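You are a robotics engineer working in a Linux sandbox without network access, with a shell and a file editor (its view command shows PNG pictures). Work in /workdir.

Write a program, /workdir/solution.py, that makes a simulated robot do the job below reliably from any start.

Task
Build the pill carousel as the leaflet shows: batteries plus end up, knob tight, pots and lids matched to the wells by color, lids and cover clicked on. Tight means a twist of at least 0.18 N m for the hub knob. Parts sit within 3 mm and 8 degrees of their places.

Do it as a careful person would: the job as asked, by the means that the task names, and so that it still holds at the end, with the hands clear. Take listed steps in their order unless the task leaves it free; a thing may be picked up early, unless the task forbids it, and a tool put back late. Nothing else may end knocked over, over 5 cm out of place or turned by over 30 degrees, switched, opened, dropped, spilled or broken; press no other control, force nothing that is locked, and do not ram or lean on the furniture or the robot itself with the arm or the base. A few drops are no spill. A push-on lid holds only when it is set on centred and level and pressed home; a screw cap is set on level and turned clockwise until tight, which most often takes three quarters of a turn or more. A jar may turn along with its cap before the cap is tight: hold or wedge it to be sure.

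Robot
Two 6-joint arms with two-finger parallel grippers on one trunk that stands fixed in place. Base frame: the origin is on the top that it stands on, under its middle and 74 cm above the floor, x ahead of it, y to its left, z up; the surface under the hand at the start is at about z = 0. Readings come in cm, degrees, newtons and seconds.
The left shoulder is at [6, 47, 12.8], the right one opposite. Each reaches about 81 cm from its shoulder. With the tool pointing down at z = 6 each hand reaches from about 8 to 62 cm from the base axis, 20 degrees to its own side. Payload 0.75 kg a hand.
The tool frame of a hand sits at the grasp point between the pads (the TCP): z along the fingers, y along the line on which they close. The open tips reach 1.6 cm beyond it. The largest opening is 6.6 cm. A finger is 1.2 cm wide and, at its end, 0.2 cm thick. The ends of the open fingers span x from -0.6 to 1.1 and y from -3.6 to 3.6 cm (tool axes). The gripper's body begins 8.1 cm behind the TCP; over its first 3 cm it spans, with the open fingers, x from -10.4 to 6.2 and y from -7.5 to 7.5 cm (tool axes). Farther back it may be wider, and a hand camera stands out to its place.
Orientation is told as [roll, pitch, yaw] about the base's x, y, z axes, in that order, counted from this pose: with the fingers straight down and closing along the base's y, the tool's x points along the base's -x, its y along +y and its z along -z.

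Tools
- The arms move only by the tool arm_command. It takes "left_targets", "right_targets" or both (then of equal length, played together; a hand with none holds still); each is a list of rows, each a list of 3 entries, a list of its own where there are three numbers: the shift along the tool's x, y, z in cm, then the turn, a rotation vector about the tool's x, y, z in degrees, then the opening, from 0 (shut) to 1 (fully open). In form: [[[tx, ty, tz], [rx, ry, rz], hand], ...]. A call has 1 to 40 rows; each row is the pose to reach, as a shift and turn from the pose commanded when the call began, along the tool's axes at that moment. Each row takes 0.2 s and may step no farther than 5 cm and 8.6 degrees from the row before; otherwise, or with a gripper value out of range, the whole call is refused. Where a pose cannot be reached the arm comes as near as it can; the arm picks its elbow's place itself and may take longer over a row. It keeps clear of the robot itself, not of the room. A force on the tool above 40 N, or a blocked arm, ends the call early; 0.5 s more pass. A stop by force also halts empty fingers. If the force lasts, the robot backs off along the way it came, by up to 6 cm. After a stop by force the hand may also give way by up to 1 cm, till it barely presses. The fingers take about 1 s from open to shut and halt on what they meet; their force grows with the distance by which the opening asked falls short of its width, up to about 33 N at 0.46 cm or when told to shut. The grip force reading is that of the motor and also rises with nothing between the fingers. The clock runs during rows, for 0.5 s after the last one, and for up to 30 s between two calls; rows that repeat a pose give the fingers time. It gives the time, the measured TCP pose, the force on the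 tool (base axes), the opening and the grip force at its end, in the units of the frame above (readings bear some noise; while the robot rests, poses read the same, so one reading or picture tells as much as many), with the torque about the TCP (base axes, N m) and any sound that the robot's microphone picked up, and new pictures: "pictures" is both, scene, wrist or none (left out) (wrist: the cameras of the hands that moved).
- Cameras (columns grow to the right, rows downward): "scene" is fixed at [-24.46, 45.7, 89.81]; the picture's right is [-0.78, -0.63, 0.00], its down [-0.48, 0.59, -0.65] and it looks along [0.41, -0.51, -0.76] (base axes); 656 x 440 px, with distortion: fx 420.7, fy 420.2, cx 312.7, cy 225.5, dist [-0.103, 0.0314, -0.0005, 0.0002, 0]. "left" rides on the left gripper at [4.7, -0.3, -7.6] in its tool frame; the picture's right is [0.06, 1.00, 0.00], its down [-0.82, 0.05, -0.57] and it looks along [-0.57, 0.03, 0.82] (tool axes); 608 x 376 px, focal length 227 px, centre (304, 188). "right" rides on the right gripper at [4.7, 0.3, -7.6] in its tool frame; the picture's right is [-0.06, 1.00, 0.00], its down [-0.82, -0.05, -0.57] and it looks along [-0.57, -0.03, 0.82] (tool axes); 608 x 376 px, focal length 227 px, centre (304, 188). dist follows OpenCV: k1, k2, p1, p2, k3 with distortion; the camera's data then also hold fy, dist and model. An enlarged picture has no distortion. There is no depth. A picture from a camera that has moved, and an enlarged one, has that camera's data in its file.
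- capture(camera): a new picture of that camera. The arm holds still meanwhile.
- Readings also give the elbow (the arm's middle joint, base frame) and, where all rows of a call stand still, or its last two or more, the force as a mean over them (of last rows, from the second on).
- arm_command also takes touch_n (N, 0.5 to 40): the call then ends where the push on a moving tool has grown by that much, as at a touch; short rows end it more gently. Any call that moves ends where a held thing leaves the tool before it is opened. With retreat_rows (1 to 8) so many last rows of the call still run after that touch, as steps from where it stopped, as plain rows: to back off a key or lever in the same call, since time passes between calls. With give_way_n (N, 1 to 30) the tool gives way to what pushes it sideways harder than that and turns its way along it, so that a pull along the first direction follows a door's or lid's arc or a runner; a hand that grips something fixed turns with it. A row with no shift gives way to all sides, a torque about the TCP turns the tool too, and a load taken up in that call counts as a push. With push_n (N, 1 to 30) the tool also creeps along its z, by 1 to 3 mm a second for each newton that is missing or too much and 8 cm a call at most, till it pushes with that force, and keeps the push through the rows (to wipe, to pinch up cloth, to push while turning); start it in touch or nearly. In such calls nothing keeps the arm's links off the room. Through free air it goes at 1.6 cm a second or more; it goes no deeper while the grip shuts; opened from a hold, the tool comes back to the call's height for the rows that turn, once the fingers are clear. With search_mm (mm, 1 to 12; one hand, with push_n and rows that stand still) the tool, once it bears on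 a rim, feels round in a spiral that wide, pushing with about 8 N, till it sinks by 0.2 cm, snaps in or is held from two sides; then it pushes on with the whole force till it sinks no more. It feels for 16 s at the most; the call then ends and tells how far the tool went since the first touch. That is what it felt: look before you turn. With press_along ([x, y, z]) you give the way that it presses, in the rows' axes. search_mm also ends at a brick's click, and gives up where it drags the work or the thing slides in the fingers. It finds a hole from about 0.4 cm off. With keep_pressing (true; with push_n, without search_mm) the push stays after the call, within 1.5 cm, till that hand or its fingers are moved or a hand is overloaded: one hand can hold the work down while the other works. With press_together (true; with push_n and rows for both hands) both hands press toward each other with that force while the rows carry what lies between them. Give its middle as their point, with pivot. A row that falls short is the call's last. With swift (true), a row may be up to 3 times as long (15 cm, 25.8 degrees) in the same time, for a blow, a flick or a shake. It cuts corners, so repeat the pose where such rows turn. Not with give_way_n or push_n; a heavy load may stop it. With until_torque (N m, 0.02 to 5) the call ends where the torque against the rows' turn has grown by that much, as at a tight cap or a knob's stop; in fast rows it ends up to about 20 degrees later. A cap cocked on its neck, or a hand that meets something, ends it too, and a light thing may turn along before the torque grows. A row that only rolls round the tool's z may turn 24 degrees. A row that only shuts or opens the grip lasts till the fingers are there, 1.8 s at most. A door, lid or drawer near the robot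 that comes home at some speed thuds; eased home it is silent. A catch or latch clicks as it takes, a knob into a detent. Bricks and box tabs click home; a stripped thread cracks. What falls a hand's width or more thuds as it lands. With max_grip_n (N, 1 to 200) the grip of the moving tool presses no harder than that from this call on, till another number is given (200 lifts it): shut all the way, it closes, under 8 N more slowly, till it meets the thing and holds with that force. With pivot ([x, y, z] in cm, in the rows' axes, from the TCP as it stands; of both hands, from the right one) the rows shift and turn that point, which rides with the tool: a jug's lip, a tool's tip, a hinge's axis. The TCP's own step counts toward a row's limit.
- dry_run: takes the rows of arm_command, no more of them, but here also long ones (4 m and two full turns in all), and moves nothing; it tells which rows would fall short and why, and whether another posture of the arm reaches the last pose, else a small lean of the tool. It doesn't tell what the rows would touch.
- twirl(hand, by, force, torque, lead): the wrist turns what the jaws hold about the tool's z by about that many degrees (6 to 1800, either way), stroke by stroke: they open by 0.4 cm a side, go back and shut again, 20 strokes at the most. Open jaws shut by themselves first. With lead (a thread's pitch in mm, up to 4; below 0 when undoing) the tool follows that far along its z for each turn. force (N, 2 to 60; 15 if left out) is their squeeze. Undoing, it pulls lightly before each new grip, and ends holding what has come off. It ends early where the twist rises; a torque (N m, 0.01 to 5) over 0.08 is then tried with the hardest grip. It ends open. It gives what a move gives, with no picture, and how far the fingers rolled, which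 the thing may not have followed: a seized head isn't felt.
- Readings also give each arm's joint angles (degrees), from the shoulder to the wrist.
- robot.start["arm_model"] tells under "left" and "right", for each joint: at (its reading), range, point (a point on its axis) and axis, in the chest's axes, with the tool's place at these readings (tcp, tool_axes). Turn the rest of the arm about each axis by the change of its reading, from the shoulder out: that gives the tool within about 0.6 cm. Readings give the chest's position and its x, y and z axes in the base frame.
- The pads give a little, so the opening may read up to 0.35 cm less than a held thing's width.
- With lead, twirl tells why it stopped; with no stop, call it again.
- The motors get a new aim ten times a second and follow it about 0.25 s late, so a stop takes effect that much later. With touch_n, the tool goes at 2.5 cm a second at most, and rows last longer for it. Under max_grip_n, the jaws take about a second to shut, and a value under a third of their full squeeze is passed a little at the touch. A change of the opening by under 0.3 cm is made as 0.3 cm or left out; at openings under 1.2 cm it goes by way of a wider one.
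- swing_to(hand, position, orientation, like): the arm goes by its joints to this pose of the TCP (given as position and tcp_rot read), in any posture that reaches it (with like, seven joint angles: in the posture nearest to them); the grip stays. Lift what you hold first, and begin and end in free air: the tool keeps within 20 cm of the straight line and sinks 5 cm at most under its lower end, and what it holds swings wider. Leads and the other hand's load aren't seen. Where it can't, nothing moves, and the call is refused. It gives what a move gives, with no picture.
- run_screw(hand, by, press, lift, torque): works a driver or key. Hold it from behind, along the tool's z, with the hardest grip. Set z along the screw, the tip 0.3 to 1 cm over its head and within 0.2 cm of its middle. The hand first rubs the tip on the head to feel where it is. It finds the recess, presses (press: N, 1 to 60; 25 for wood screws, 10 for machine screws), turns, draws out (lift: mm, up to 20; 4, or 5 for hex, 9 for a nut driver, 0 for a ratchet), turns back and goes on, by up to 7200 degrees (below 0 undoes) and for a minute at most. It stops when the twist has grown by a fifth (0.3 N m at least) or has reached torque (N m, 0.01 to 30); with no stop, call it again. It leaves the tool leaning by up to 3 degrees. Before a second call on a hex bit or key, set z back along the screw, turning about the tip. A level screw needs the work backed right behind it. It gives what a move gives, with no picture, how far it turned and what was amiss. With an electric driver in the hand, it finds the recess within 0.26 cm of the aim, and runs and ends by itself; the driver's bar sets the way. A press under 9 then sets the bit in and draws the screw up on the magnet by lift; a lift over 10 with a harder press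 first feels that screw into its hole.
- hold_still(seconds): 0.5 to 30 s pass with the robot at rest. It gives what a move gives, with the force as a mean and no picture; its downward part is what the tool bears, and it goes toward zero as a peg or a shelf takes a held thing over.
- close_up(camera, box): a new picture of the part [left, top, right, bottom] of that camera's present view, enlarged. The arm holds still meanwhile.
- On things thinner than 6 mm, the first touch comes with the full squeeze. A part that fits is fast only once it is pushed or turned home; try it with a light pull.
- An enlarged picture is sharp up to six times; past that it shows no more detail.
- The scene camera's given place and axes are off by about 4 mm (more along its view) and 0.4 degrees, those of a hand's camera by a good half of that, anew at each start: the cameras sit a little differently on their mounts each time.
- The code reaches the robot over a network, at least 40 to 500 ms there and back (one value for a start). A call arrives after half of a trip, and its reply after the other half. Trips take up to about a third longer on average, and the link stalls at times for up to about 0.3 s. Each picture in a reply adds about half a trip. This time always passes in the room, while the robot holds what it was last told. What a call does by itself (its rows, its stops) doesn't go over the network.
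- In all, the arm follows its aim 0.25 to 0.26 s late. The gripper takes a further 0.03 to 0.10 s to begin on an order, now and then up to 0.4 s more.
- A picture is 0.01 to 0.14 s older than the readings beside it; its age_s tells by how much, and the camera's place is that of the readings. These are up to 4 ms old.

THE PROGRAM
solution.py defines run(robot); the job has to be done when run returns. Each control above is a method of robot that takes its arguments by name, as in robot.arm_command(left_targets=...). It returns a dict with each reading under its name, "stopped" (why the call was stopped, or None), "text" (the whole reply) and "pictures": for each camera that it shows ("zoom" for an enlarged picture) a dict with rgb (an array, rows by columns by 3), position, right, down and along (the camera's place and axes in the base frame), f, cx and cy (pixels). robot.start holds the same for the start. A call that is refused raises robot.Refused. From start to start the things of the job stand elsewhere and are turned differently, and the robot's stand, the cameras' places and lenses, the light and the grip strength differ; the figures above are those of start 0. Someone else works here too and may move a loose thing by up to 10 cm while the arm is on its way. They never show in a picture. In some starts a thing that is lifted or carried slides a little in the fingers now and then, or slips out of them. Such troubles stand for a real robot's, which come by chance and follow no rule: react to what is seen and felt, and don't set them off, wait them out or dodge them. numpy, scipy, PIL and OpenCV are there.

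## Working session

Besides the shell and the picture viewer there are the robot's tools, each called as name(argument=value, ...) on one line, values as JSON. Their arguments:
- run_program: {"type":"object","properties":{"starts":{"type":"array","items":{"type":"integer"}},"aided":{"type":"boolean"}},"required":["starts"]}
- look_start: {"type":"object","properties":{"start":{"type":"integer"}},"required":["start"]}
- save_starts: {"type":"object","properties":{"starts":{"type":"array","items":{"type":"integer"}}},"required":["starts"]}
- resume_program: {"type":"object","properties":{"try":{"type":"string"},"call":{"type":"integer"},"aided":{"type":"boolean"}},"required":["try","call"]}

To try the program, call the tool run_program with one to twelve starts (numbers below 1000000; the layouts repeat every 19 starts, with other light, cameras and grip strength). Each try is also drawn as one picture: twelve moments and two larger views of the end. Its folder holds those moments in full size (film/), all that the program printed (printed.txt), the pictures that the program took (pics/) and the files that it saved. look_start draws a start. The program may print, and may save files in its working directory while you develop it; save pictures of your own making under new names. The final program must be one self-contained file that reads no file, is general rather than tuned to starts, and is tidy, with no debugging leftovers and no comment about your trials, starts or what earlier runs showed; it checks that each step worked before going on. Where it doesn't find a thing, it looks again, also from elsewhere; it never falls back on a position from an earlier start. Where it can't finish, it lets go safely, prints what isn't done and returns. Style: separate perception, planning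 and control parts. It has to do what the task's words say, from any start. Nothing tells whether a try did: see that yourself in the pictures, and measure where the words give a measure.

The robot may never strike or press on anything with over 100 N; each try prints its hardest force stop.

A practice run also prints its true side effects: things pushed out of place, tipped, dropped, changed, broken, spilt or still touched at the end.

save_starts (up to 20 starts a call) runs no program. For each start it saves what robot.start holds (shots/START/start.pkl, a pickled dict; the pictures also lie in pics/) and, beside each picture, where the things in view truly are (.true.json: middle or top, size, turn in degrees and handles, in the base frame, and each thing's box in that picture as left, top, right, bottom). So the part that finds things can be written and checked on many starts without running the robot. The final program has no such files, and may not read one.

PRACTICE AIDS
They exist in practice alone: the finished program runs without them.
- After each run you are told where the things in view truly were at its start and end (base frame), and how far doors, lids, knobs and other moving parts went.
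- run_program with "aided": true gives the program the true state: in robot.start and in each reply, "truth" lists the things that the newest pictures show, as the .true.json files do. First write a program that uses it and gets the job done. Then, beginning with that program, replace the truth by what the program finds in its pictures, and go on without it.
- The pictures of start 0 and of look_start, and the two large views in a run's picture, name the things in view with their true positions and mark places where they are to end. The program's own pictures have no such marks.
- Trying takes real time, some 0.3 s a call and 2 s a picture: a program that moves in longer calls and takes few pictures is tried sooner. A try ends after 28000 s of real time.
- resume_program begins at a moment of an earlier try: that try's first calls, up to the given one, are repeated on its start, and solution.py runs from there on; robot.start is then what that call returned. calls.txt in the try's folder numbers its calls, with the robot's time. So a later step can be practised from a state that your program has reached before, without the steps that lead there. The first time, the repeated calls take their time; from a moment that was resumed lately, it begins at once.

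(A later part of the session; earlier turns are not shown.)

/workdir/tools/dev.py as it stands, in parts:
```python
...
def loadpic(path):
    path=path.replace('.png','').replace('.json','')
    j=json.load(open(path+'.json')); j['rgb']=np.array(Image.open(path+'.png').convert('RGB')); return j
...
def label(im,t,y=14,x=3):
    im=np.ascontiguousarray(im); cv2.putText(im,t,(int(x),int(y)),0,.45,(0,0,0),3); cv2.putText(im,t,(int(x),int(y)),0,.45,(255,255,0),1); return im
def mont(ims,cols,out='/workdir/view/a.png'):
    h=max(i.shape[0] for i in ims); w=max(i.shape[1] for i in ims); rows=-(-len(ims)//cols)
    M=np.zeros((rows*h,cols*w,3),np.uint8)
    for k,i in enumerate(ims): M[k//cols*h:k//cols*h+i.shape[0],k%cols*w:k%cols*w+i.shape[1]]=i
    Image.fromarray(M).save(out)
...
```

run_program(starts=[141,142,143,144,145,146,147,148,149,150,151,152])

```text
start 141: the program ran to its end; ended at 1645 s after 634 calls; force stops 0; side effects: none; picture: runs/035_start141/film.png
truly, at the start (base frame, cm): carousel base middle [32.5, -14.1, 3.5], turned -90.0 degrees; battery middle [13.0, 31.0, 2.5], turned 100.0 degrees; pill pot middle [9.0, -21.4, 1.7], turned -177.0 degrees; pill pot middle [18.6, -54.8, 1.7], turned -15.0 degrees; pill pot middle [29.8, -52.4, 1.7], turned -113.0 degrees; pill pot middle [12.2, -34.1, 1.7], turned -179.0 degrees; pill pot middle [23.4, -45.0, 1.7], turned -114.0 degrees; pill pot middle [22.6, -36.0, 1.7], turned -88.0 degrees; pill pot middle [30.8, -32.7, 1.7], turned -167.0 degrees; brass bushing middle [22.8, 5.5, 1.9], turned -119.0 degrees; day wheel middle [39.6, 14.9, 1.8], turned -62.0 degrees; pill pot lid middle [47.8, -58.2, 0.6], turned -95.0 degrees; pill pot lid middle [47.7, -41.1,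 0.6], turned -105.0 degrees; pill pot lid middle [38.0, -32.5, 0.6], turned -102.0 degrees; pill pot lid middle [38.6, -49.9, 0.6], turned -81.0 degrees; pill pot lid middle [48.0, -33.9, 0.6], turned 152.0 degrees
truly, at the end (base frame, cm): carousel base middle [32.5, -14.0, 3.5], turned -90.0 degrees; pill pot middle [27.6, -10.9, 4.5], turned 136.0 degrees; pill pot middle [30.1, -6.0, 4.5], turned 166.0 degrees; pill pot middle [35.5, -4.6, 4.5], turned 5.0 degrees; pill pot middle [39.9, -8.2, 4.5], turned 165.0 degrees; pill pot middle [39.9, -13.7, 4.5], turned -40.0 degrees; pill pot middle [35.5, -17.2, 4.5], turned 31.0 degrees; pill pot middle [30.1, -16.0, 4.5], turned -169.0 degrees; day wheel middle [34.1, -10.9, 4.2], turned -90.0 degrees; pill pot lid middle [27.6, -10.9, 5.9], turned -50.0 degrees; pill pot lid middle [30.1, -6.0, 5.9], turned -77.0 degrees; pill pot lid middle [35.5, -4.6, 5.9], turned 152.0 degrees; pill pot lid middle [39.9, -8.2, 6.1], turned 13.0 degrees; pill pot lid middle [39.9, -13.7, 5.9], turned -179.0 degrees; pill pot lid middle [35.5, -17.3, 6.1], turned 14.0 degrees; pill pot lid middle [30.1, -16.0, 5.9], turned 35.0 degrees
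Setback with the battery: stopped in row 6 (left hand): the held thing left the tool; the commanded pose is now the measured one.
Setback with the cover: the cover is not where it was.
Setback with the wheel: the wheel has slid in the fingers.
The carousel is built.

start 142: the program ran to its end; ended at 1709 s after 685 calls; force stops 0; side effects: none; picture: runs/035_start142/film.png
truly, at the start (base frame, cm): carousel base middle [32.5, 5.9, 3.5], turned -90.0 degrees; battery middle [22.5, 34.2, 2.5], turned 6.0 degrees; battery middle [7.8, 33.6, 2.5], turned 84.0 degrees; pill pot middle [14.5, -13.5, 1.7], turned -111.0 degrees; pill pot middle [19.3, -40.2, 1.7], turned -44.0 degrees; pill pot middle [31.5, -29.2, 1.7], turned 170.0 degrees; pill pot middle [14.3, -26.2, 1.7], turned -111.0 degrees; pill pot middle [20.8, -13.8, 1.7], turned -70.0 degrees; pill pot middle [28.3, -21.6, 1.7], turned -85.0 degrees; pill pot middle [31.3, -12.0, 1.7], turned -112.0 degrees; brass bushing middle [36.5, 52.4, 1.9], turned -1.0 degrees; day wheel middle [40.3, 34.2, 1.8], turned -79.0 degrees; pill pot lid middle [33.5, -45.3, 0.6], turned 161.0 degrees; pill pot lid middle [45.6, -26.0, 0.6], turned -89.0 degrees; pill pot lid middle [46.4, -12.7, 0.6], turned 47.0 degrees; pill pot lid middle [39.0, -33.4, 0.6], turned -73.0 degrees
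truly, at the end (base frame, cm): carousel base middle [32.5, 5.9, 3.5], turned -90.0 degrees; pill pot middle [27.5, 9.3, 4.5], turned -130.0 degrees; pill pot middle [39.8, 11.6, 4.5], turned -53.0 degrees; pill pot middle [39.5, 6.0, 4.5], turned -72.0 degrees; pill pot middle [35.0, 2.7, 4.5], turned -13.0 degrees; pill pot middle [29.7, 4.1, 4.5], turned -98.0 degrees; brass bushing middle [34.0, 9.1, 4.3], turned -76.0 degrees; day wheel middle [33.9, 9.0, 4.2], turned -92.0 degrees; pill pot lid middle [27.5, 9.3, 5.9], turned -140.0 degrees; pill pot lid middle [30.2, 14.2, 5.9], turned -2.0 degrees; pill pot lid middle [35.6, 15.2, 5.9], turned 135.0 degrees; pill pot lid middle [39.8, 11.6, 6.1], turned 0.0 degrees; pill pot lid middle [39.5, 6.0, 5.9], turned 21.0 degrees; pill pot lid middle [35.0, 2.7, 5.9], turned 40.0 degrees; pill pot lid middle [29.7, 4.1, 5.9], turned 14.0 degrees; battery cover middle [34.0, -4.6, 5.7], turned 90.0 degrees
Setback with the battery: the fingers missed the battery.
The carousel is built.

start 143: the program ran to its end; ended at 1703 s after 657 calls; force stops 0; side effects: none; picture: runs/035_start143/film.png
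truly, at the start (base frame, cm): carousel base middle [30.7, -0.7, 3.5], turned -89.0 degrees; battery middle [8.7, 9.8, 2.5], turned 16.0 degrees; pill pot middle [14.2, -16.2, 1.7], turned -41.0 degrees; pill pot middle [25.1, -51.2, 1.7], turned 47.0 degrees; pill pot middle [26.5, -38.4, 1.7], turned -113.0 degrees; pill pot middle [1.8, -28.4, 1.7], turned 10.0 degrees; pill pot middle [23.1, -22.0, 1.7], turned -104.0 degrees; pill pot middle [14.4, -28.3, 1.7], turned -20.0 degrees; pill pot middle [31.5, -18.9, 1.7], turned -65.0 degrees; brass bushing middle [46.0, 7.9, 1.9], turned 175.0 degrees; day wheel middle [38.7, 26.6, 1.8], turned -177.0 degrees; pill pot lid middle [40.3, -47.9, 0.6], turned -35.0 degrees; pill pot lid middle [46.0, -27.2, 0.6], turned -113.0 degrees; pill pot lid middle [38.5, -20.0, 0.6], turned -96.0 degrees; pill pot lid middle [30.2, -28.0, 0.6], turned -67.0 degrees; pill pot lid middle [46.6, -19.9, 0.6], turned -59.0 degrees
truly, at the end (base frame, cm): carousel base middle [30.7, -0.5, 3.5], turned -88.0 degrees; pill pot middle [25.8, 2.4, 4.5], turned -85.0 degrees; pill pot middle [28.0, 7.5, 4.5], turned -175.0 degrees; pill pot middle [33.3, 9.0, 4.5], turned -53.0 degrees; pill pot middle [37.8, 5.8, 4.5], turned -106.0 degrees; pill pot middle [38.0, 0.1, 4.5], turned -102.0 degrees; pill pot middle [33.8, -3.5, 4.5], turned 56.0 degrees; pill pot middle [28.4, -2.6, 4.5], turned -77.0 degrees; brass bushing middle [32.1, 2.6, 4.3], turned 163.0 degrees; day wheel middle [32.1, 2.7, 4.2], turned -87.0 degrees; pill pot lid middle [25.8, 2.5, 6.1], turned 57.0 degrees; pill pot lid middle [28.0, 7.5, 5.9], turned -111.0 degrees; pill pot lid middle [33.3, 9.0, 5.9], turned 26.0 degrees; pill pot lid middle [37.8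, 5.8, 5.9], turned 11.0 degrees; pill pot lid middle [38.0, 0.1, 5.9], turned -28.0 degrees; pill pot lid middle [33.8, -3.5, 5.9], turned -52.0 degrees
The carousel is built.

start 144: the program ran to its end; ended at 1862 s after 760 calls; force stops 0; side effects: none; picture: runs/035_start144/film.png
truly, at the start (base frame, cm): carousel base middle [31.4, 7.8, 3.5], turned -79.0 degrees; battery middle [24.0, 59.2, 2.5], turned -108.0 degrees; pill pot middle [23.7, -12.5, 1.7], turned 113.0 degrees; pill pot middle [17.1, -33.2, 1.7], turned -1.0 degrees; pill pot middle [26.9, -30.7, 1.7], turned -75.0 degrees; pill pot middle [7.0, -20.3, 1.7], turned -60.0 degrees; pill pot middle [29.8, -24.4, 1.7], turned -99.0 degrees; pill pot middle [15.2, -23.6, 1.7], turned -29.0 degrees; pill pot middle [31.2, -13.0, 1.7], turned 162.0 degrees; brass bushing middle [34.3, 28.0, 1.9], turned 62.0 degrees; day wheel middle [49.4, 41.1, 1.8], turned -177.0 degrees; pill pot lid middle [35.0, -36.2, 0.6], turned 85.0 degrees; pill pot lid middle [55.6, -20.5, 0.6], turned -105.0 degrees; pill pot lid middle [41.0, -11.8, 0.6], turned -88.0 degrees; pill pot lid middle [38.5, -29.4, 0.6], turned -79.0 degrees; pill pot lid middle [47.9, -16.0, 0.6], turned 3.0 degrees
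truly, at the end (base frame, cm): carousel base middle [31.4, 10.7, 3.5], turned -78.0 degrees; pill pot middle [25.9, 12.8, 4.5], turned 125.0 degrees; pill pot middle [27.4, 18.2, 4.5], turned 68.0 degrees; pill pot middle [32.5, 20.4, 4.5], turned -35.0 degrees; pill pot middle [37.4, 17.8, 4.5], turned -29.0 degrees; pill pot middle [38.4, 12.3, 4.5], turned -104.0 degrees; pill pot middle [34.8, 8.1, 4.5], turned 25.0 degrees; pill pot middle [29.2, 8.4, 4.5], turned -172.0 degrees; brass bushing middle [32.2, 14.0, 4.3], turned 45.0 degrees; day wheel middle [32.3, 14.0, 4.2], turned -79.0 degrees; pill pot lid middle [25.9, 12.8, 5.9], turned 156.0 degrees; pill pot lid middle [27.4, 18.2, 5.9], turned -65.0 degrees; pill pot lid middle [32.5, 20.4, 5.9], turned 11.0 degrees; pill pot lid middle [37.4, 17.8, 5.9], turned -7.0 degrees; pill pot lid middle [38.4, 12.3, 5.9], turned 28.0 degrees; pill pot lid middle [34.8, 8.1, 5.9], turned 113.0 degrees
Setback with the knob: the knob has come off its pin.
Setback with the purple pot: the purple pot is not where it was.
The carousel is built.

start 145: the program ran to its end; ended at 1581 s after 670 calls; force stops 0; side effects: none; picture: runs/035_start145/film.png
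truly, at the start (base frame, cm): carousel base middle [32.5, 5.9, 3.5], turned -90.0 degrees; battery middle [21.2, 48.5, 2.5], turned -117.0 degrees; battery middle [13.4, 29.1, 2.5], turned 0.0 degrees; pill pot middle [9.1, -1.8, 1.7], turned 54.0 degrees; pill pot middle [26.7, -38.5, 1.7], turned 148.0 degrees; pill pot middle [31.9, -30.8, 1.7], turned -97.0 degrees; pill pot middle [13.4, -23.0, 1.7], turned -93.0 degrees; pill pot middle [22.3, -13.4, 1.7], turned -90.0 degrees; pill pot middle [25.8, -24.4, 1.7], turned -95.0 degrees; pill pot middle [30.3, -15.3, 1.7], turned 100.0 degrees; brass bushing middle [22.4, 37.9, 1.9], turned 62.0 degrees; day wheel middle [39.5, 34.3, 1.8], turned -61.0 degrees; pill pot lid middle [42.9, -38.6, 0.6], turned -30.0 degrees; pill pot lid middle [62.6, -18.9, 0.6], turned 156.0 degrees; pill pot lid middle [47.4, -13.1, 0.6], turned 118.0 degrees; pill pot lid middle [39.5, -30.1, 0.6], turned -77.0 degrees
truly, at the end (base frame, cm): carousel base middle [32.5, 5.9, 3.5], turned -90.0 degrees; pill pot middle [35.6, 15.2, 4.5], turned -54.0 degrees; pill pot middle [39.9, 11.6, 4.5], turned -32.0 degrees; pill pot middle [39.7, 6.0, 4.5], turned -71.0 degrees; pill pot middle [35.3, 2.6, 4.5], turned -63.0 degrees; pill pot middle [29.9, 4.0, 4.5], turned 129.0 degrees; brass bushing middle [34.0, 9.0, 4.3], turned 31.0 degrees; day wheel middle [34.0, 8.9, 4.2], turned -91.0 degrees; pill pot lid middle [27.6, 9.1, 5.9], turned 28.0 degrees; pill pot lid middle [30.1, 14.1, 5.9], turned 35.0 degrees; pill pot lid middle [35.6, 15.2, 5.9], turned -153.0 degrees; pill pot lid middle [39.9, 11.6, 5.9], turned -17.0 degrees; pill pot lid middle [39.7, 6.0, 5.9], turned -63.0 degrees; pill pot lid middle [35.3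, 2.6, 5.9], turned 7.0 degrees; pill pot lid middle [29.9, 4.0, 5.9], turned 28.0 degrees; battery cover middle [34.0, -4.6, 5.7], turned 90.0 degrees
The carousel is built.

start 146: the program ran to its end; ended at 1424 s after 576 calls; force stops 0; side effects: none; picture: runs/035_start146/film.png
truly, at the start (base frame, cm): carousel base middle [34.1, -5.6, 3.5], turned 9.0 degrees; battery middle [18.1, 31.6, 2.5], turned 86.0 degrees; battery middle [19.6, 17.1, 2.5], turned -78.0 degrees; pill pot middle [18.9, -31.3, 1.7], turned 22.0 degrees; pill pot middle [19.3, -55.8, 1.7], turned 146.0 degrees; pill pot middle [31.3, -41.8, 1.7], turned 116.0 degrees; pill pot middle [23.2, -37.5, 1.7], turned -85.0 degrees; pill pot middle [29.4, -32.1, 1.7], turned -93.0 degrees; pill pot middle [5.3, -29.9, 1.7], turned 40.0 degrees; pill pot middle [30.1, -26.1, 1.7], turned -91.0 degrees; brass bushing middle [23.4, -22.0, 1.9], turned -88.0 degrees; day wheel middle [40.4, 24.7, 1.8], turned -69.0 degrees; pill pot lid middle [40.6, -53.4, 0.6], turned 113.0 degrees; pill pot lid middle [55.3, -34.8, 0.6], turned -88.0 degrees; pill pot lid middle [37.0, -23.4, 0.6], turned -91.0 degrees; pill pot lid middle [39.2, -41.9, 0.6], turned -78.0 degrees
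truly, at the end (base frame, cm): carousel base middle [34.1, -5.6, 3.5], turned 9.0 degrees; pill pot middle [31.9, -11.1, 4.5], turned 109.0 degrees; pill pot middle [26.6, -9.6, 4.5], turned -121.0 degrees; pill pot middle [24.5, -4.4, 4.5], turned 142.0 degrees; pill pot middle [27.1, 0.4, 4.5], turned -19.0 degrees; pill pot middle [32.6, 1.4, 4.5], turned -67.0 degrees; pill pot middle [36.8, -2.2, 4.5], turned -7.0 degrees; pill pot middle [36.4, -7.9, 4.5], turned -124.0 degrees; day wheel middle [30.8, -4.7, 4.2], turned 10.0 degrees; pill pot lid middle [31.9, -11.1, 5.9], turned 140.0 degrees; pill pot lid middle [26.6, -9.6, 5.9], turned 28.0 degrees; pill pot lid middle [24.5, -4.4, 5.9], turned -36.0 degrees; pill pot lid middle [27.1, 0.4, 6.1], turned -54.0 degrees; pill pot lid middle [32.6, 1.4, 5.9], turned -97.0 degrees; pill pot lid middle [36.8, -2.2, 5.9], turned -81.0 degrees; pill pot lid middle [36.4, -7.9, 5.9], turned -22.0 degrees
The carousel is built.

start 147: the program ran to its end; ended at 1567 s after 661 calls; force stops 0; side effects: none; picture: runs/035_start147/film.png
truly, at the start (base frame, cm): carousel base middle [29.9, 5.8, 3.5], turned -90.0 degrees; battery middle [22.2, 50.5, 2.5], turned -150.0 degrees; battery middle [45.0, 58.6, 2.5], turned -163.0 degrees; pill pot middle [10.2, -4.4, 1.7], turned 109.0 degrees; pill pot middle [23.6, -38.1, 1.7], turned 170.0 degrees; pill pot middle [26.2, -31.2, 1.7], turned -91.0 degrees; pill pot middle [6.7, -18.6, 1.7], turned -30.0 degrees; pill pot middle [28.3, -20.4, 1.7], turned -65.0 degrees; pill pot middle [15.1, -20.4, 1.7], turned -161.0 degrees; pill pot middle [21.3, -12.6, 1.7], turned 166.0 degrees; brass bushing middle [17.1, 26.7, 1.9],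 turned -146.0 degrees; day wheel middle [40.8, 33.4, 1.8], turned -78.0 degrees; pill pot lid middle [42.1, -37.2, 0.6], turned 169.0 degrees; pill pot lid middle [54.6, -21.4, 0.6], turned -94.0 degrees; pill pot lid middle [37.3, -13.7, 0.6], turned -115.0 degrees; pill pot lid middle [33.4, -31.9, 0.6], turned -85.0 degrees
truly, at the end (base frame, cm): carousel base middle [29.9, 5.8, 3.5], turned -90.0 degrees; battery middle [29.5, -4.8, 4.9], turned 122.0 degrees; pill pot middle [25.2, 8.9, 4.5], turned 34.0 degrees; pill pot middle [27.5, 13.9, 4.5], turned -101.0 degrees; pill pot middle [32.8, 15.3, 4.5], turned -60.0 degrees; pill pot middle [37.2, 11.8, 4.5], turned 2.0 degrees; pill pot middle [37.3, 6.3, 4.5], turned -35.0 degrees; pill pot middle [33.0, 2.7, 4.5], turned -116.0 degrees; pill pot middle [27.6, 3.8, 4.5], turned -177.0 degrees; day wheel middle [31.5, 9.0, 4.2], turned -89.0 degrees; pill pot lid middle [25.2, 8.9, 5.9], turned -144.0 degrees; pill pot lid middle [27.5, 13.9, 5.9], turned 13.0 degrees; pill pot lid middle [32.8, 15.3, 5.9], turned -68.0 degrees; pill pot lid middle [37.2, 11.8, 5.9], turned -8.0 degrees; pill pot lid middle [37.3, 6.3, 5.9], turned -85.0 degrees; pill pot lid middle [33.0, 2.7, 5.9], turned -7.0 degrees
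Setback with the cover: the fingers missed the cover.
The carousel is built.

start 148: the program ran to its end; ended at 1641 s after 690 calls; force stops 0; side effects: none; picture: runs/035_start148/film.png
truly, at the start (base frame, cm): carousel base middle [28.2, 9.4, 3.5], turned -90.0 degrees; battery middle [15.6, 56.1, 2.5], turned 102.0 degrees; battery middle [10.5, 33.9, 2.5], turned 132.0 degrees; pill pot middle [11.2, -4.5, 1.7], turned 140.0 degrees; pill pot middle [10.7, -27.0, 1.7], turned -7.0 degrees; pill pot middle [27.4, -26.0, 1.7], turned -75.0 degrees; pill pot middle [8.1, -19.6, 1.7], turned 64.0 degrees; pill pot middle [22.2, -12.5, 1.7], turned -67.0 degrees; pill pot middle [15.2, -12.3, 1.7], turned -2.0 degrees; pill pot middle [30.6, -14.0, 1.7], turned -11.0 degrees; brass bushing middle [12.5, 26.9, 1.9], turned -78.0 degrees; day wheel middle [35.2, 40.2, 1.8], turned -69.0 degrees; pill pot lid middle [52.0, -15.9, 0.6], turned -126.0 degrees; pill pot lid middle [40.3, -9.8, 0.6], turned -92.0 degrees; pill pot lid middle [38.4, -27.0, 0.6], turned -77.0 degrees; pill pot lid middle [48.7, 3.8, 0.6], turned -1.0 degrees
truly, at the end (base frame, cm): carousel base middle [28.2, 9.5, 3.5], turned -90.0 degrees; pill pot middle [23.4, 12.5, 4.5], turned 80.0 degrees; pill pot middle [31.2, 18.7, 4.5], turned -44.0 degrees; pill pot middle [35.5, 15.4, 4.5], turned 94.0 degrees; pill pot middle [35.7, 9.8, 4.5], turned -112.0 degrees; pill pot middle [31.4, 6.2, 4.5], turned 28.0 degrees; pill pot middle [25.9, 7.4, 4.5], turned 22.0 degrees; day wheel middle [29.8, 12.5, 4.2], turned -89.0 degrees; pill pot lid middle [23.4, 12.5, 5.9], turned 31.0 degrees; pill pot lid middle [25.8, 17.4, 5.9], turned -6.0 degrees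; pill pot lid middle [31.2, 18.7, 5.9], turned -1.0 degrees; pill pot lid middle [35.5, 15.4, 5.9], turned 0.0 degrees; pill pot lid middle [35.7, 9.8, 5.9], turned -76.0 degrees; pill pot lid middle [31.4, 6.2, 5.9], turned -108.0 degrees; pill pot lid middle [25.9, 7.4, 5.9], turned 13.0 degrees; battery cover middle [29.7, -1.0, 5.7], turned 90.0 degrees
Setback with the knob: the left arm fell short.
Setback with the knob: the left arm fell short.
The carousel is built.

start 149: the program ran to its end; ended at 1822 s after 726 calls; force stops 0; side effects: none; picture: runs/035_start149/film.png
truly, at the start (base frame, cm): carousel base middle [27.7, 12.0, 3.5], turned -90.0 degrees; battery middle [7.8, 19.6, 2.5], turned 159.0 degrees; battery middle [11.3, 33.6, 1.3], turned 3.0 degrees; pill pot middle [10.2, -1.9, 1.7], turned 41.0 degrees; pill pot middle [4.7, -29.8, 1.7], turned -31.0 degrees; pill pot middle [24.5, -30.0, 1.7], turned -73.0 degrees; pill pot middle [16.6, -32.8, 1.7], turned 131.0 degrees; pill pot middle [25.7, -19.8, 1.7], turned -112.0 degrees; pill pot middle [10.1, -17.5, 1.7], turned 144.0 degrees; pill pot middle [19.0, -6.3, 1.7], turned -178.0 degrees; brass bushing middle [10.5, 11.5, 1.9], turned -152.0 degrees; day wheel middle [43.5, 57.3, 1.8], turned -89.0 degrees; pill pot lid middle [34.2, -31.8, 0.6], turned -99.0 degrees; pill pot lid middle [40.8, -18.1, 0.6], turned -103.0 degrees; pill pot lid middle [31.4, -8.1, 0.6], turned -68.0 degrees; pill pot lid middle [33.5, -24.6, 0.6], turned -84.0 degrees
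truly, at the end (base frame, cm): carousel base middle [27.6, 12.2, 3.5], turned -90.0 degrees; pill pot middle [22.7, 15.2, 4.5], turned -50.0 degrees; pill pot middle [30.5, 21.5, 4.5], turned -26.0 degrees; pill pot middle [34.9, 18.2, 4.5], turned -151.0 degrees; pill pot middle [34.9, 12.6, 4.5], turned -128.0 degrees; pill pot middle [30.6, 9.0, 4.5], turned 160.0 degrees; pill pot middle [25.2, 10.2, 4.5], turned 166.0 degrees; day wheel middle [29.1, 15.3, 4.2], turned -89.0 degrees; pill pot lid middle [22.7, 15.2, 5.9], turned -69.0 degrees; pill pot lid middle [25.0, 20.3, 5.9], turned 32.0 degrees; pill pot lid middle [30.5, 21.5, 5.9], turned -7.0 degrees; pill pot lid middle [34.9, 18.2, 5.9], turned -39.0 degrees; pill pot lid middle [34.9, 12.6, 5.9], turned 169.0 degrees; pill pot lid middle [30.6, 9.0, 5.9], turned 42.0 degrees; pill pot lid middle [25.2, 10.2, 5.9], turned 22.0 degrees; battery cover middle [29.2, 1.7, 5.7], turned 90.0 degrees
The carousel is built.

start 150: the program did not end by itself; ended at 128 s after 59 calls; force stops 0; side effects: none; picture: runs/035_start150/film.png
truly, at the start (base frame, cm): carousel base middle [32.5, 5.9, 3.5], turned -90.0 degrees; battery middle [42.7, 55.2, 2.5], turned 69.0 degrees; battery middle [18.4, 47.1, 2.5], turned -157.0 degrees; pill pot middle [16.6, -0.2, 1.7], turned 3.0 degrees; pill pot middle [6.8, -30.8, 1.7], turned 141.0 degrees; pill pot middle [6.1, -19.8, 1.7], turned 131.0 degrees; pill pot middle [27.4, -17.8, 1.7], turned 102.0 degrees; pill pot middle [10.4, -8.9, 1.7], turned -105.0 degrees; pill pot middle [21.6, -12.6, 1.7], turned 93.0 degrees; brass bushing middle [48.6, 8.2, 1.9], turned -150.0 degrees; day wheel middle [39.2, 34.1, 1.8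], turned -70.0 degrees; pill pot lid middle [27.3, -38.3, 0.6], turned -164.0 degrees; pill pot lid middle [54.0, -21.3, 0.6], turned -101.0 degrees; pill pot lid middle [40.0, -14.9, 0.6], turned -100.0 degrees; pill pot lid middle [37.1, -32.0, 0.6], turned -67.0 degrees; pill pot lid middle [48.1, -12.4, 0.6], turned 147.0 degrees
truly, at the end (base frame, cm): carousel base middle [32.5, 5.9, 3.5], turned -90.0 degrees; battery middle [42.7, 55.2, 2.5], turned 69.0 degrees; battery middle [18.4, 47.1, 2.5], turned -157.0 degrees; pill pot middle [16.6, -0.2, 1.7], turned 3.0 degrees; pill pot middle [6.8, -30.8, 1.7], turned 141.0 degrees; pill pot middle [22.5, -29.3, 1.7], turned 41.0 degrees; pill pot middle [6.1, -19.8, 1.7], turned 131.0 degrees; pill pot middle [27.4, -17.8, 1.7], turned 102.0 degrees; pill pot middle [10.4, -8.9, 1.7], turned -105.0 degrees; pill pot middle [21.6, -12.6, 1.7], turned 93.0 degrees; brass bushing middle [48.6, 8.2, 1.9], turned -150.0 degrees; day wheel middle [39.2, 34.1, 1.8], turned -70.0 degrees; pill pot lid middle [27.3, -38.3, 0.6], turned -164.0 degrees; pill pot lid middle [54.0, -21.3, 0.6], turned -101.0 degrees; pill pot lid middle [40.0, -14.9, 0.6], turned -100.0 degrees; pill pot lid middle [37.1, -32.0, 0.6], turned -67.0 degrees

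start 151: the program ran to its end; ended at 1485 s after 569 calls; force stops 0; side effects: none; picture: runs/035_start151/film.png
truly, at the start (base frame, cm): carousel base middle [27.7, -0.4, 3.5], turned 168.0 degrees; battery middle [21.6, 37.2, 2.5], turned 169.0 degrees; battery middle [9.2, 18.7, 2.5], turned 112.0 degrees; pill pot middle [6.6, -9.4, 1.7], turned 34.0 degrees; pill pot middle [30.7, -48.7, 1.7], turned -61.0 degrees; pill pot middle [20.5, -38.3, 1.7], turned 85.0 degrees; pill pot middle [25.1, -19.9, 1.7], turned -171.0 degrees; pill pot middle [28.1, -29.7, 1.7], turned -74.0 degrees; pill pot middle [17.2, -25.7, 1.7], turned 121.0 degrees; pill pot middle [31.2, -21.7, 1.7], turned -106.0 degrees; brass bushing middle [33.6, 47.6, 1.9], turned 137.0 degrees; day wheel middle [41.0, 28.5, 1.8], turned -65.0 degrees; pill pot lid middle [38.6, -45.4, 0.6], turned 177.0 degrees; pill pot lid middle [55.8, -25.4, 0.6], turned 83.0 degrees; pill pot lid middle [40.4, -19.1, 0.6], turned -106.0 degrees; pill pot lid middle [32.1, -37.7, 0.6], turned -153.0 degrees
truly, at the end (base frame, cm): carousel base middle [27.7, -0.3, 3.5], turned 169.0 degrees; pill pot middle [31.6, 3.9, 4.5], turned 55.0 degrees; pill pot middle [36.2, 0.7, 4.5], turned 7.0 degrees; pill pot middle [36.4, -4.9, 4.5], turned 75.0 degrees; pill pot middle [32.3, -8.5, 4.5], turned -134.0 degrees; pill pot middle [24.2, -2.7, 4.5], turned 97.0 degrees; pill pot middle [26.3, 2.4, 4.5], turned 4.0 degrees; brass bushing middle [30.5, -2.3, 4.3], turned 79.0 degrees; day wheel middle [30.6, -2.4, 4.2], turned 170.0 degrees; pill pot lid middle [31.6, 3.9, 5.9], turned -73.0 degrees; pill pot lid middle [36.2, 0.7, 5.9], turned 91.0 degrees; pill pot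 lid middle [36.4, -4.9, 5.9], turned -84.0 degrees; pill pot lid middle [32.3, -8.5, 5.9], turned -148.0 degrees; pill pot lid middle [26.9, -7.6, 5.9], turned -100.0 degrees; pill pot lid middle [24.2, -2.7, 6.1], turned -155.0 degrees; pill pot lid middle [26.3, 2.3, 6.1], turned -17.0 degrees
The carousel is built.

start 152: the program ran to its end; ended at 1571 s after 649 calls; force stops 0; side effects: none; picture: runs/035_start152/film.png
truly, at the start (base frame, cm): carousel base middle [24.3, 0.3, 3.5], turned -89.0 degrees; battery middle [7.4, 32.0, 2.5], turned -8.0 degrees; battery middle [18.6, 44.8, 2.5], turned 54.0 degrees; pill pot middle [4.7, -12.6, 1.7], turned -177.0 degrees; pill pot middle [24.3, -51.5, 1.7], turned 61.0 degrees; pill pot middle [25.1, -35.3, 1.7], turned -51.0 degrees; pill pot middle [16.4, -35.0, 1.7], turned 18.0 degrees; pill pot middle [26.8, -29.0, 1.7], turned -95.0 degrees; pill pot middle [9.3, -21.4, 1.7], turned -71.0 degrees; pill pot middle [19.8, -17.4, 1.7], turned -73.0 degrees; brass bushing middle [6.8, -3.4, 1.9], turned 101.0 degrees; day wheel middle [32.5, 27.1, 1.8], turned -80.0 degrees; pill pot lid middle [35.2, -50.2, 0.6], turned -17.0 degrees; pill pot lid middle [47.2, -27.7, 0.6], turned -124.0 degrees; pill pot lid middle [30.8, -18.9, 0.6], turned -98.0 degrees; pill pot lid middle [33.9, -35.7, 0.6], turned -82.0 degrees
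truly, at the end (base frame, cm): carousel base middle [24.7, 0.5, 3.5], turned -91.0 degrees; pill pot middle [19.9, 3.6, 4.5], turned 138.0 degrees; pill pot middle [32.0, 6.5, 4.5], turned -178.0 degrees; pill pot middle [32.0, 0.8, 4.5], turned -80.0 degrees; pill pot middle [27.7, -2.7, 4.5], turned -27.0 degrees; pill pot middle [22.4, -1.3, 4.5], turned -60.0 degrees; day wheel middle [26.3, 3.6, 4.2], turned -90.0 degrees; pill pot lid middle [19.9, 3.5, 6.1], turned 73.0 degrees; pill pot lid middle [22.4, 8.6, 5.9], turned -125.0 degrees; pill pot lid middle [27.7, 9.9, 5.9], turned -113.0 degrees; pill pot lid middle [32.0, 6.5, 5.9], turned -8.0 degrees; pill pot lid middle [32.0, 0.8, 6.1], turned 21.0 degrees; pill pot lid middle [27.7, -2.7, 5.9], turned 160.0 degrees; pill pot lid middle [22.4, -1.3, 5.9], turned 70.0 degrees; battery cover middle [26.1, -10.0, 5.7], turned -91.0 degrees; hub knob middle [26.3, 3.6, 7.1], turned 87.0 degrees
The carousel is built.
```

```bash
cd /workdir; ls -la runs/035_start150 runs/035_start150/pics | head -60; cat runs/035_start150/printed.txt; tail -5 runs/035_start150/calls.txt; for s in 141 142 143 144 145 146 147 148 149 150 151 152; do echo -n "$s: "; stat -c '%y' runs/035_start$s/film.png; done; free -m; nproc
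```

```text
runs/035_start150:
total 1616
drwxr-xr-x   4 agent agent    4096 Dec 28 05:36 .
drwxr-xr-x 126 agent agent    4096 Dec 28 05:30 ..
-rw-r--r--   1 agent agent    1205 Jan  1  1970 calls.txt
drwxr-xr-x   2 agent agent    4096 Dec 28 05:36 film
-rw-r--r--   1 agent agent 1519998 Jan  1  1970 film.png
drwxr-xr-x   2 agent agent    4096 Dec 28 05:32 pics
-rw-r--r--   1 agent agent       0 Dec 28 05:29 printed.txt
-rw-r--r--   1 agent agent  106681 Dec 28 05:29 solution.py

runs/035_start150/pics:
total 10176
drwxr-xr-x 2 agent agent   4096 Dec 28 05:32 .
drwxr-xr-x 4 agent agent   4096 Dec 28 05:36 ..
-rw-r--r-- 1 agent agent    194 Jan  1  1970 000_left.json
-rw-r--r-- 1 agent agent 378681 Jan  1  1970 000_left.png
-rw-r--r-- 1 agent agent    195 Jan  1  1970 000_right.json
-rw-r--r-- 1 agent agent 332712 Jan  1  1970 000_right.png
-rw-r--r-- 1 agent agent    276 Jan  1  1970 000_scene.json
-rw-r--r-- 1 agent agent 465930 Jan  1  1970 000_scene.png
-rw-r--r-- 1 agent agent    199 Jan  1  1970 006_zoom.json
-rw-r--r-- 1 agent agent 497708 Jan  1  1970 006_zoom.png
-rw-r--r-- 1 agent agent    193 Jan  1  1970 010_zoom.json
-rw-r--r-- 1 agent agent 355059 Jan  1  1970 010_zoom.png
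-rw-r--r-- 1 agent agent    196 Jan  1  1970 012_zoom.json
-rw-r--r-- 1 agent agent 343865 Jan  1  1970 012_zoom.png
-rw-r--r-- 1 agent agent    193 Jan  1  1970 015_zoom.json
-rw-r--r-- 1 agent agent 362424 Jan  1  1970 015_zoom.png
-rw-r--r-- 1 agent agent    196 Jan  1  1970 017_zoom.json
-rw-r--r-- 1 agent agent 357754 Jan  1  1970 017_zoom.png
-rw-r--r-- 1 agent agent    193 Jan  1  1970 020_zoom.json
-rw-r--r-- 1 agent agent 343439 Jan  1  1970 020_zoom.png
-rw-r--r-- 1 agent agent    195 Jan  1  1970 022_zoom.json
-rw-r--r-- 1 agent agent 343938 Jan  1  1970 022_zoom.png
-rw-r--r-- 1 agent agent    195 Jan  1  1970 025_zoom.json
-rw-r--r-- 1 agent agent 341992 Jan  1  1970 025_zoom.png
-rw-r--r-- 1 agent agent    195 Jan  1  1970 027_zoom.json
-rw-r--r-- 1 agent agent 338295 Jan  1  1970 027_zoom.png
-rw-r--r-- 1 agent agent    197 Jan  1  1970 030_zoom.json
-rw-r--r-- 1 agent agent 367476 Jan  1  1970 030_zoom.png
-rw-r--r-- 1 agent agent    199 Jan  1  1970 031_zoom.json
-rw-r--r-- 1 agent agent 496711 Jan  1  1970 031_zoom.png
-rw-r--r-- 1 agent agent    192 Jan  1  1970 035_zoom.json
-rw-r--r-- 1 agent agent 333539 Jan  1  1970 035_zoom.png
-rw-r--r-- 1 agent agent    196 Jan  1  1970 037_zoom.json
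-rw-r--r-- 1 agent agent 320357 Jan  1  1970 037_zoom.png
-rw-r--r-- 1 agent agent    193 Jan  1  1970 040_zoom.json
-rw-r--r-- 1 agent agent 316483 Jan  1  1970 040_zoom.png
-rw-r--r-- 1 agent agent    196 Jan  1  1970 042_zoom.json
-rw-r--r-- 1 agent agent 317319 Jan  1  1970 042_zoom.png
-rw-r--r-- 1 agent agent    197 Jan  1  1970 045_zoom.json
-rw-r--r-- 1 agent agent 314705 Jan  1  1970 045_zoom.png
-rw-r--r-- 1 agent agent    197 Jan  1  1970 047_zoom.json
-rw-r--r-- 1 agent agent 312489 Jan  1  1970 047_zoom.png
-rw-r--r-- 1 agent agent    196 Jan  1  1970 050_zoom.json
-rw-r--r-- 1 agent agent 316298 Jan  1  1970 050_zoom.png
-rw-r--r-- 1 agent agent    196 Jan  1  1970 052_zoom.json
-rw-r--r-- 1 agent agent 316255 Jan  1  1970 052_zoom.png
-rw-r--r-- 1 agent agent    196 Jan  1  1970 055_zoom.json
55 118.2 s close_up
56 123.0 s arm_command
57 123.1 s close_up
58 127.8 s arm_command
59 127.9 s close_up
141: 1970-01-01 00:00:00.000000000 +0000
142: 1970-01-01 00:00:00.000000000 +0000
143: 1970-01-01 00:00:00.000000000 +0000
144: 1970-01-01 00:00:00.000000000 +0000
145: 1970-01-01 00:00:00.000000000 +0000
146: 1970-01-01 00:00:00.000000000 +0000
147: 1970-01-01 00:00:00.000000000 +0000
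148: 1970-01-01 00:00:00.000000000 +0000
149: 1970-01-01 00:00:00.000000000 +0000
150: 1970-01-01 00:00:00.000000000 +0000
151: 1970-01-01 00:00:00.000000000 +0000
152: 1970-01-01 00:00:00.000000000 +0000
               total        used        free      shared  buff/cache   available
Mem:            3984         311        3752          13          89        3672
Swap:              0           0           0
2
```

```bash
cd /workdir && grep -n "" runs/035_start144/calls.txt | sed -n 195,300p | cut -c1-170
```

```text
195:195 505.7 s close_up
196:196 508.2 s arm_command
197:197 509.9 s arm_command
198:198 516.2 s arm_command
199:199 517.6 s arm_command
200:200 518.9 s arm_command
201:201 522.5 s arm_command
202:202 522.9 s close_up
203:203 525.7 s arm_command
204:204 527.5 s arm_command
205:205 533.4 s arm_command
206:206 534.8 s arm_command
207:207 537.0 s arm_command
208:208 540.8 s arm_command
209:209 541.2 s close_up
210:210 544.7 s arm_command
211:211 546.6 s arm_command
212:212 554.2 s arm_command
213:213 555.5 s arm_command
214:214 557.0 s arm_command
215:215 560.6 s arm_command
216:216 561.1 s close_up
217:217 563.7 s arm_command
218:218 565.3 s arm_command
219:219 571.2 s arm_command
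220:220 572.6 s arm_command
221:221 574.0 s arm_command
222:222 577.6 s arm_command
223:223 578.1 s close_up
224:224 582.0 s arm_command
225:225 583.6 s arm_command
226:226 590.1 s arm_command
227:227 591.6 s arm_command
228:228 592.9 s arm_command
229:229 596.5 s arm_command
230:230 596.9 s close_up
231:231 600.8 s arm_command
232:232 602.3 s arm_command
233:233 605.5 s arm_command
234:234 607.3 s arm_command
235:235 608.4 s arm_command
236:236 609.6 s arm_command
237:237 611.0 s arm_command
238:238 612.2 s arm_command
239:239 613.8 s arm_command
240:240 615.0 s arm_command
241:241 616.1 s arm_command
242:242 618.3 s arm_command
243:243 621.1 s arm_command
244:244 621.5 s close_up
245:245 624.8 s arm_command
246:246 626.5 s arm_command
247:247 629.5 s arm_command
248:248 630.6 s arm_command
249:249 633.1 s arm_command
250:250 634.7 s arm_command
251:251 635.0 s close_up
252:252 638.5 s arm_command
253:253 641.1 s arm_command
254:254 643.2 s arm_command
255:255 646.1 s arm_command
256:256 648.6 s arm_command
257:257 650.3 s arm_command
258:258 650.6 s close_up
259:259 658.3 s arm_command
260:260 659.4 s swing_to
261:261 659.7 s close_up
262:262 660.4 s dry_run
263:263 662.9 s arm_command
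264:264 665.4 s arm_command
265:265 666.8 s arm_command
266:266 668.5 s arm_command
267:267 669.7 s arm_command
268:268 670.7 s arm_command
269:269 671.8 s arm_command
270:270 672.8 s arm_command
271:271 674.3 s arm_command
272:272 677.1 s arm_command
273:273 683.6 s arm_command
274:274 684.8 s swing_to
275:275 689.6 s arm_command
276:276 690.0 s close_up
277:277 690.9 s dry_run
278:278 693.6 s arm_command
279:279 696.0 s arm_command
280:280 698.0 s arm_command
281:281 702.0 s arm_command
282:282 702.4 s close_up
283:283 705.7 s arm_command
284:284 707.1 s arm_command
285:285 708.4 s arm_command
286:286 711.4 s arm_command
287:287 717.8 s arm_command
288:288 718.9 s swing_to
289:289 724.1 s arm_command
290:290 724.8 s close_up
291:291 726.2 s dry_run
292:292 729.0 s arm_command
293:293 731.3 s arm_command
294:294 733.4 s arm_command
295:295 739.5 s arm_command
296:296 739.9 s close_up
297:297 743.1 s arm_command
298:298 743.5 s close_up
299:299 748.4 s arm_command
300:300 750.8 s arm_command
```

View /workdir/runs/035_start144/film.png

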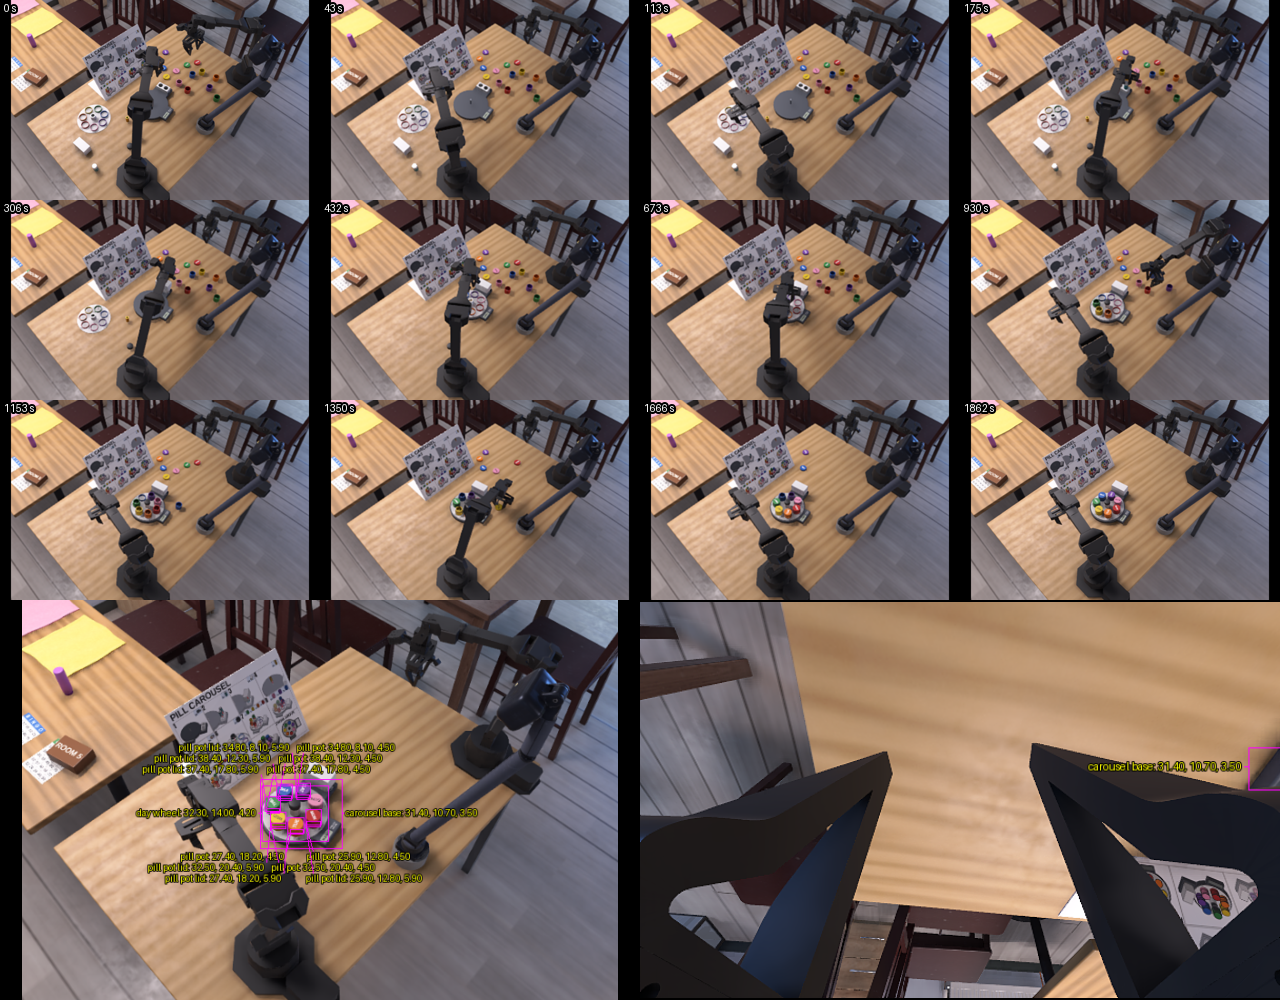

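```bash
cd /workdir && ls runs/035_start144/pics | grep png | sed -n 40,70p | tr '\n' ' '; tail -1 runs/028_start95/calls.txt; tail -1 runs/028_start111/calls.txt; sed -n 150,196p runs/035_start144/calls.txt | tr '\n' ';'; cd tools; cat > /tmp/p.py <<'E'
from dev import *
ims=[]
for n in (195,202,209,216,223,230,244,251,258):
    p=loadpic(f'/workdir/runs/035_start144/pics/{n:03d}_zoom'); print(n,np.array(p['position']))
    ims.append(label(cv2.resize(p['rgb'],None,fx=.8,fy=.8),str(n)))
mont(ims,3)
E
PYTHONPATH=.:$PYTHONPATH python /tmp/p.py
```

```text
141_zoom.png 143_zoom.png 152_zoom.png 163_zoom.png 169_zoom.png 171_zoom.png 180_zoom.png 185_zoom.png 187_zoom.png 194_zoom.png 196_zoom.png 204_zoom.png 207_zoom.png 214_zoom.png 216_zoom.png 224_zoom.png 231_zoom.png 239_zoom.png 246_zoom.png 254_zoom.png 262_zoom.png 269_zoom.png 284_zoom.png 291_zoom.png 299_zoom.png 302_zoom.png 318_zoom.png 324_zoom.png 333_zoom.png 339_zoom.png 341_zoom.png 630 1351.0 s arm_command
717 1554.3 s arm_command
150 381.0 s arm_command;151 382.2 s swing_to;152 384.0 s arm_command;153 384.7 s close_up;154 391.3 s arm_command;155 391.9 s close_up;156 393.1 s dry_run;157 396.7 s arm_command;158 399.2 s arm_command;159 400.7 s arm_command;160 407.4 s arm_command;161 408.0 s close_up;162 412.6 s arm_command;163 413.2 s close_up;164 417.6 s arm_command;165 420.0 s arm_command;166 423.2 s arm_command;167 424.7 s arm_command;168 427.0 s arm_command;169 431.6 s arm_command;170 432.1 s close_up;171 442.7 s arm_command;172 443.9 s swing_to;173 444.3 s close_up;174 445.5 s dry_run;175 448.1 s arm_command;176 450.7 s arm_command;177 452.2 s arm_command;178 458.4 s arm_command;179 459.0 s close_up;180 463.6 s arm_command;181 464.0 s close_up;182 472.6 s arm_command;183 474.3 s arm_command;184 478.7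 s arm_command;185 480.0 s arm_command;186 482.2 s arm_command;187 485.7 s arm_command;188 486.3 s close_up;189 489.9 s arm_command;190 491.7 s arm_command;191 499.3 s arm_command;192 500.5 s arm_command;193 501.8 s arm_command;194 505.3 s arm_command;195 505.7 s close_up;196 508.2 s arm_command;Traceback (most recent call last):
  File "/tmp/p.py", line 4, in <module>
    p=loadpic(f'/workdir/runs/035_start144/pics/{n:03d}_zoom'); print(n,np.array(p['position']))
  File "/workdir/tools/dev.py", line 7, in loadpic
    j=json.load(open(path+'.json')); j['rgb']=np.array(Image.open(path+'.png').convert('RGB')); return j
                ~~~~^^^^^^^^^^^^^^
FileNotFoundError: [Errno 2] No such file or directory: '/workdir/runs/035_start144/pics/195_zoom.json'
```

View /workdir/view/a.png

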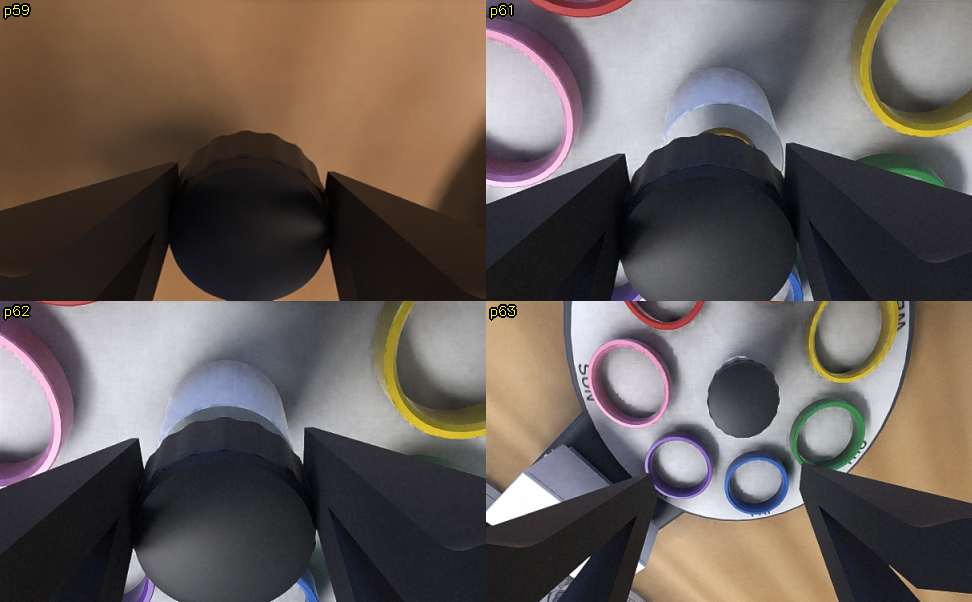

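```bash
cd /workdir/tools; cat > /tmp/p.py <<'E'
from dev import *
ims=[]
for n in (216,224,231,239,246,254,262,269,284,291,299,302):
    p=loadpic(f'/workdir/runs/035_start144/pics/{n:03d}_zoom'); print(n,np.array(p['position']))
    ims.append(label(cv2.resize(p['rgb'],None,fx=.7,fy=.7),str(n)))
mont(ims,3)
E
PYTHONPATH=.:$PYTHONPATH python /tmp/p.py
```

```text
216 [28.97 14.85 17.2 ]
224 [33.61  6.81 16.56]
231 [33.34  6.91 16.35]
239 [33.27  7.09 16.49]
246 [33.17  7.16 16.26]
254 [33.25  7.25 16.26]
262 [33.12  7.42 15.99]
269 [33.07  7.54 16.11]
284 [33.15  7.68 16.01]
291 [31.34  5.9  15.83]
299 [33.36  7.72 24.42]
302 [28.85 17.55 22.2 ]
```

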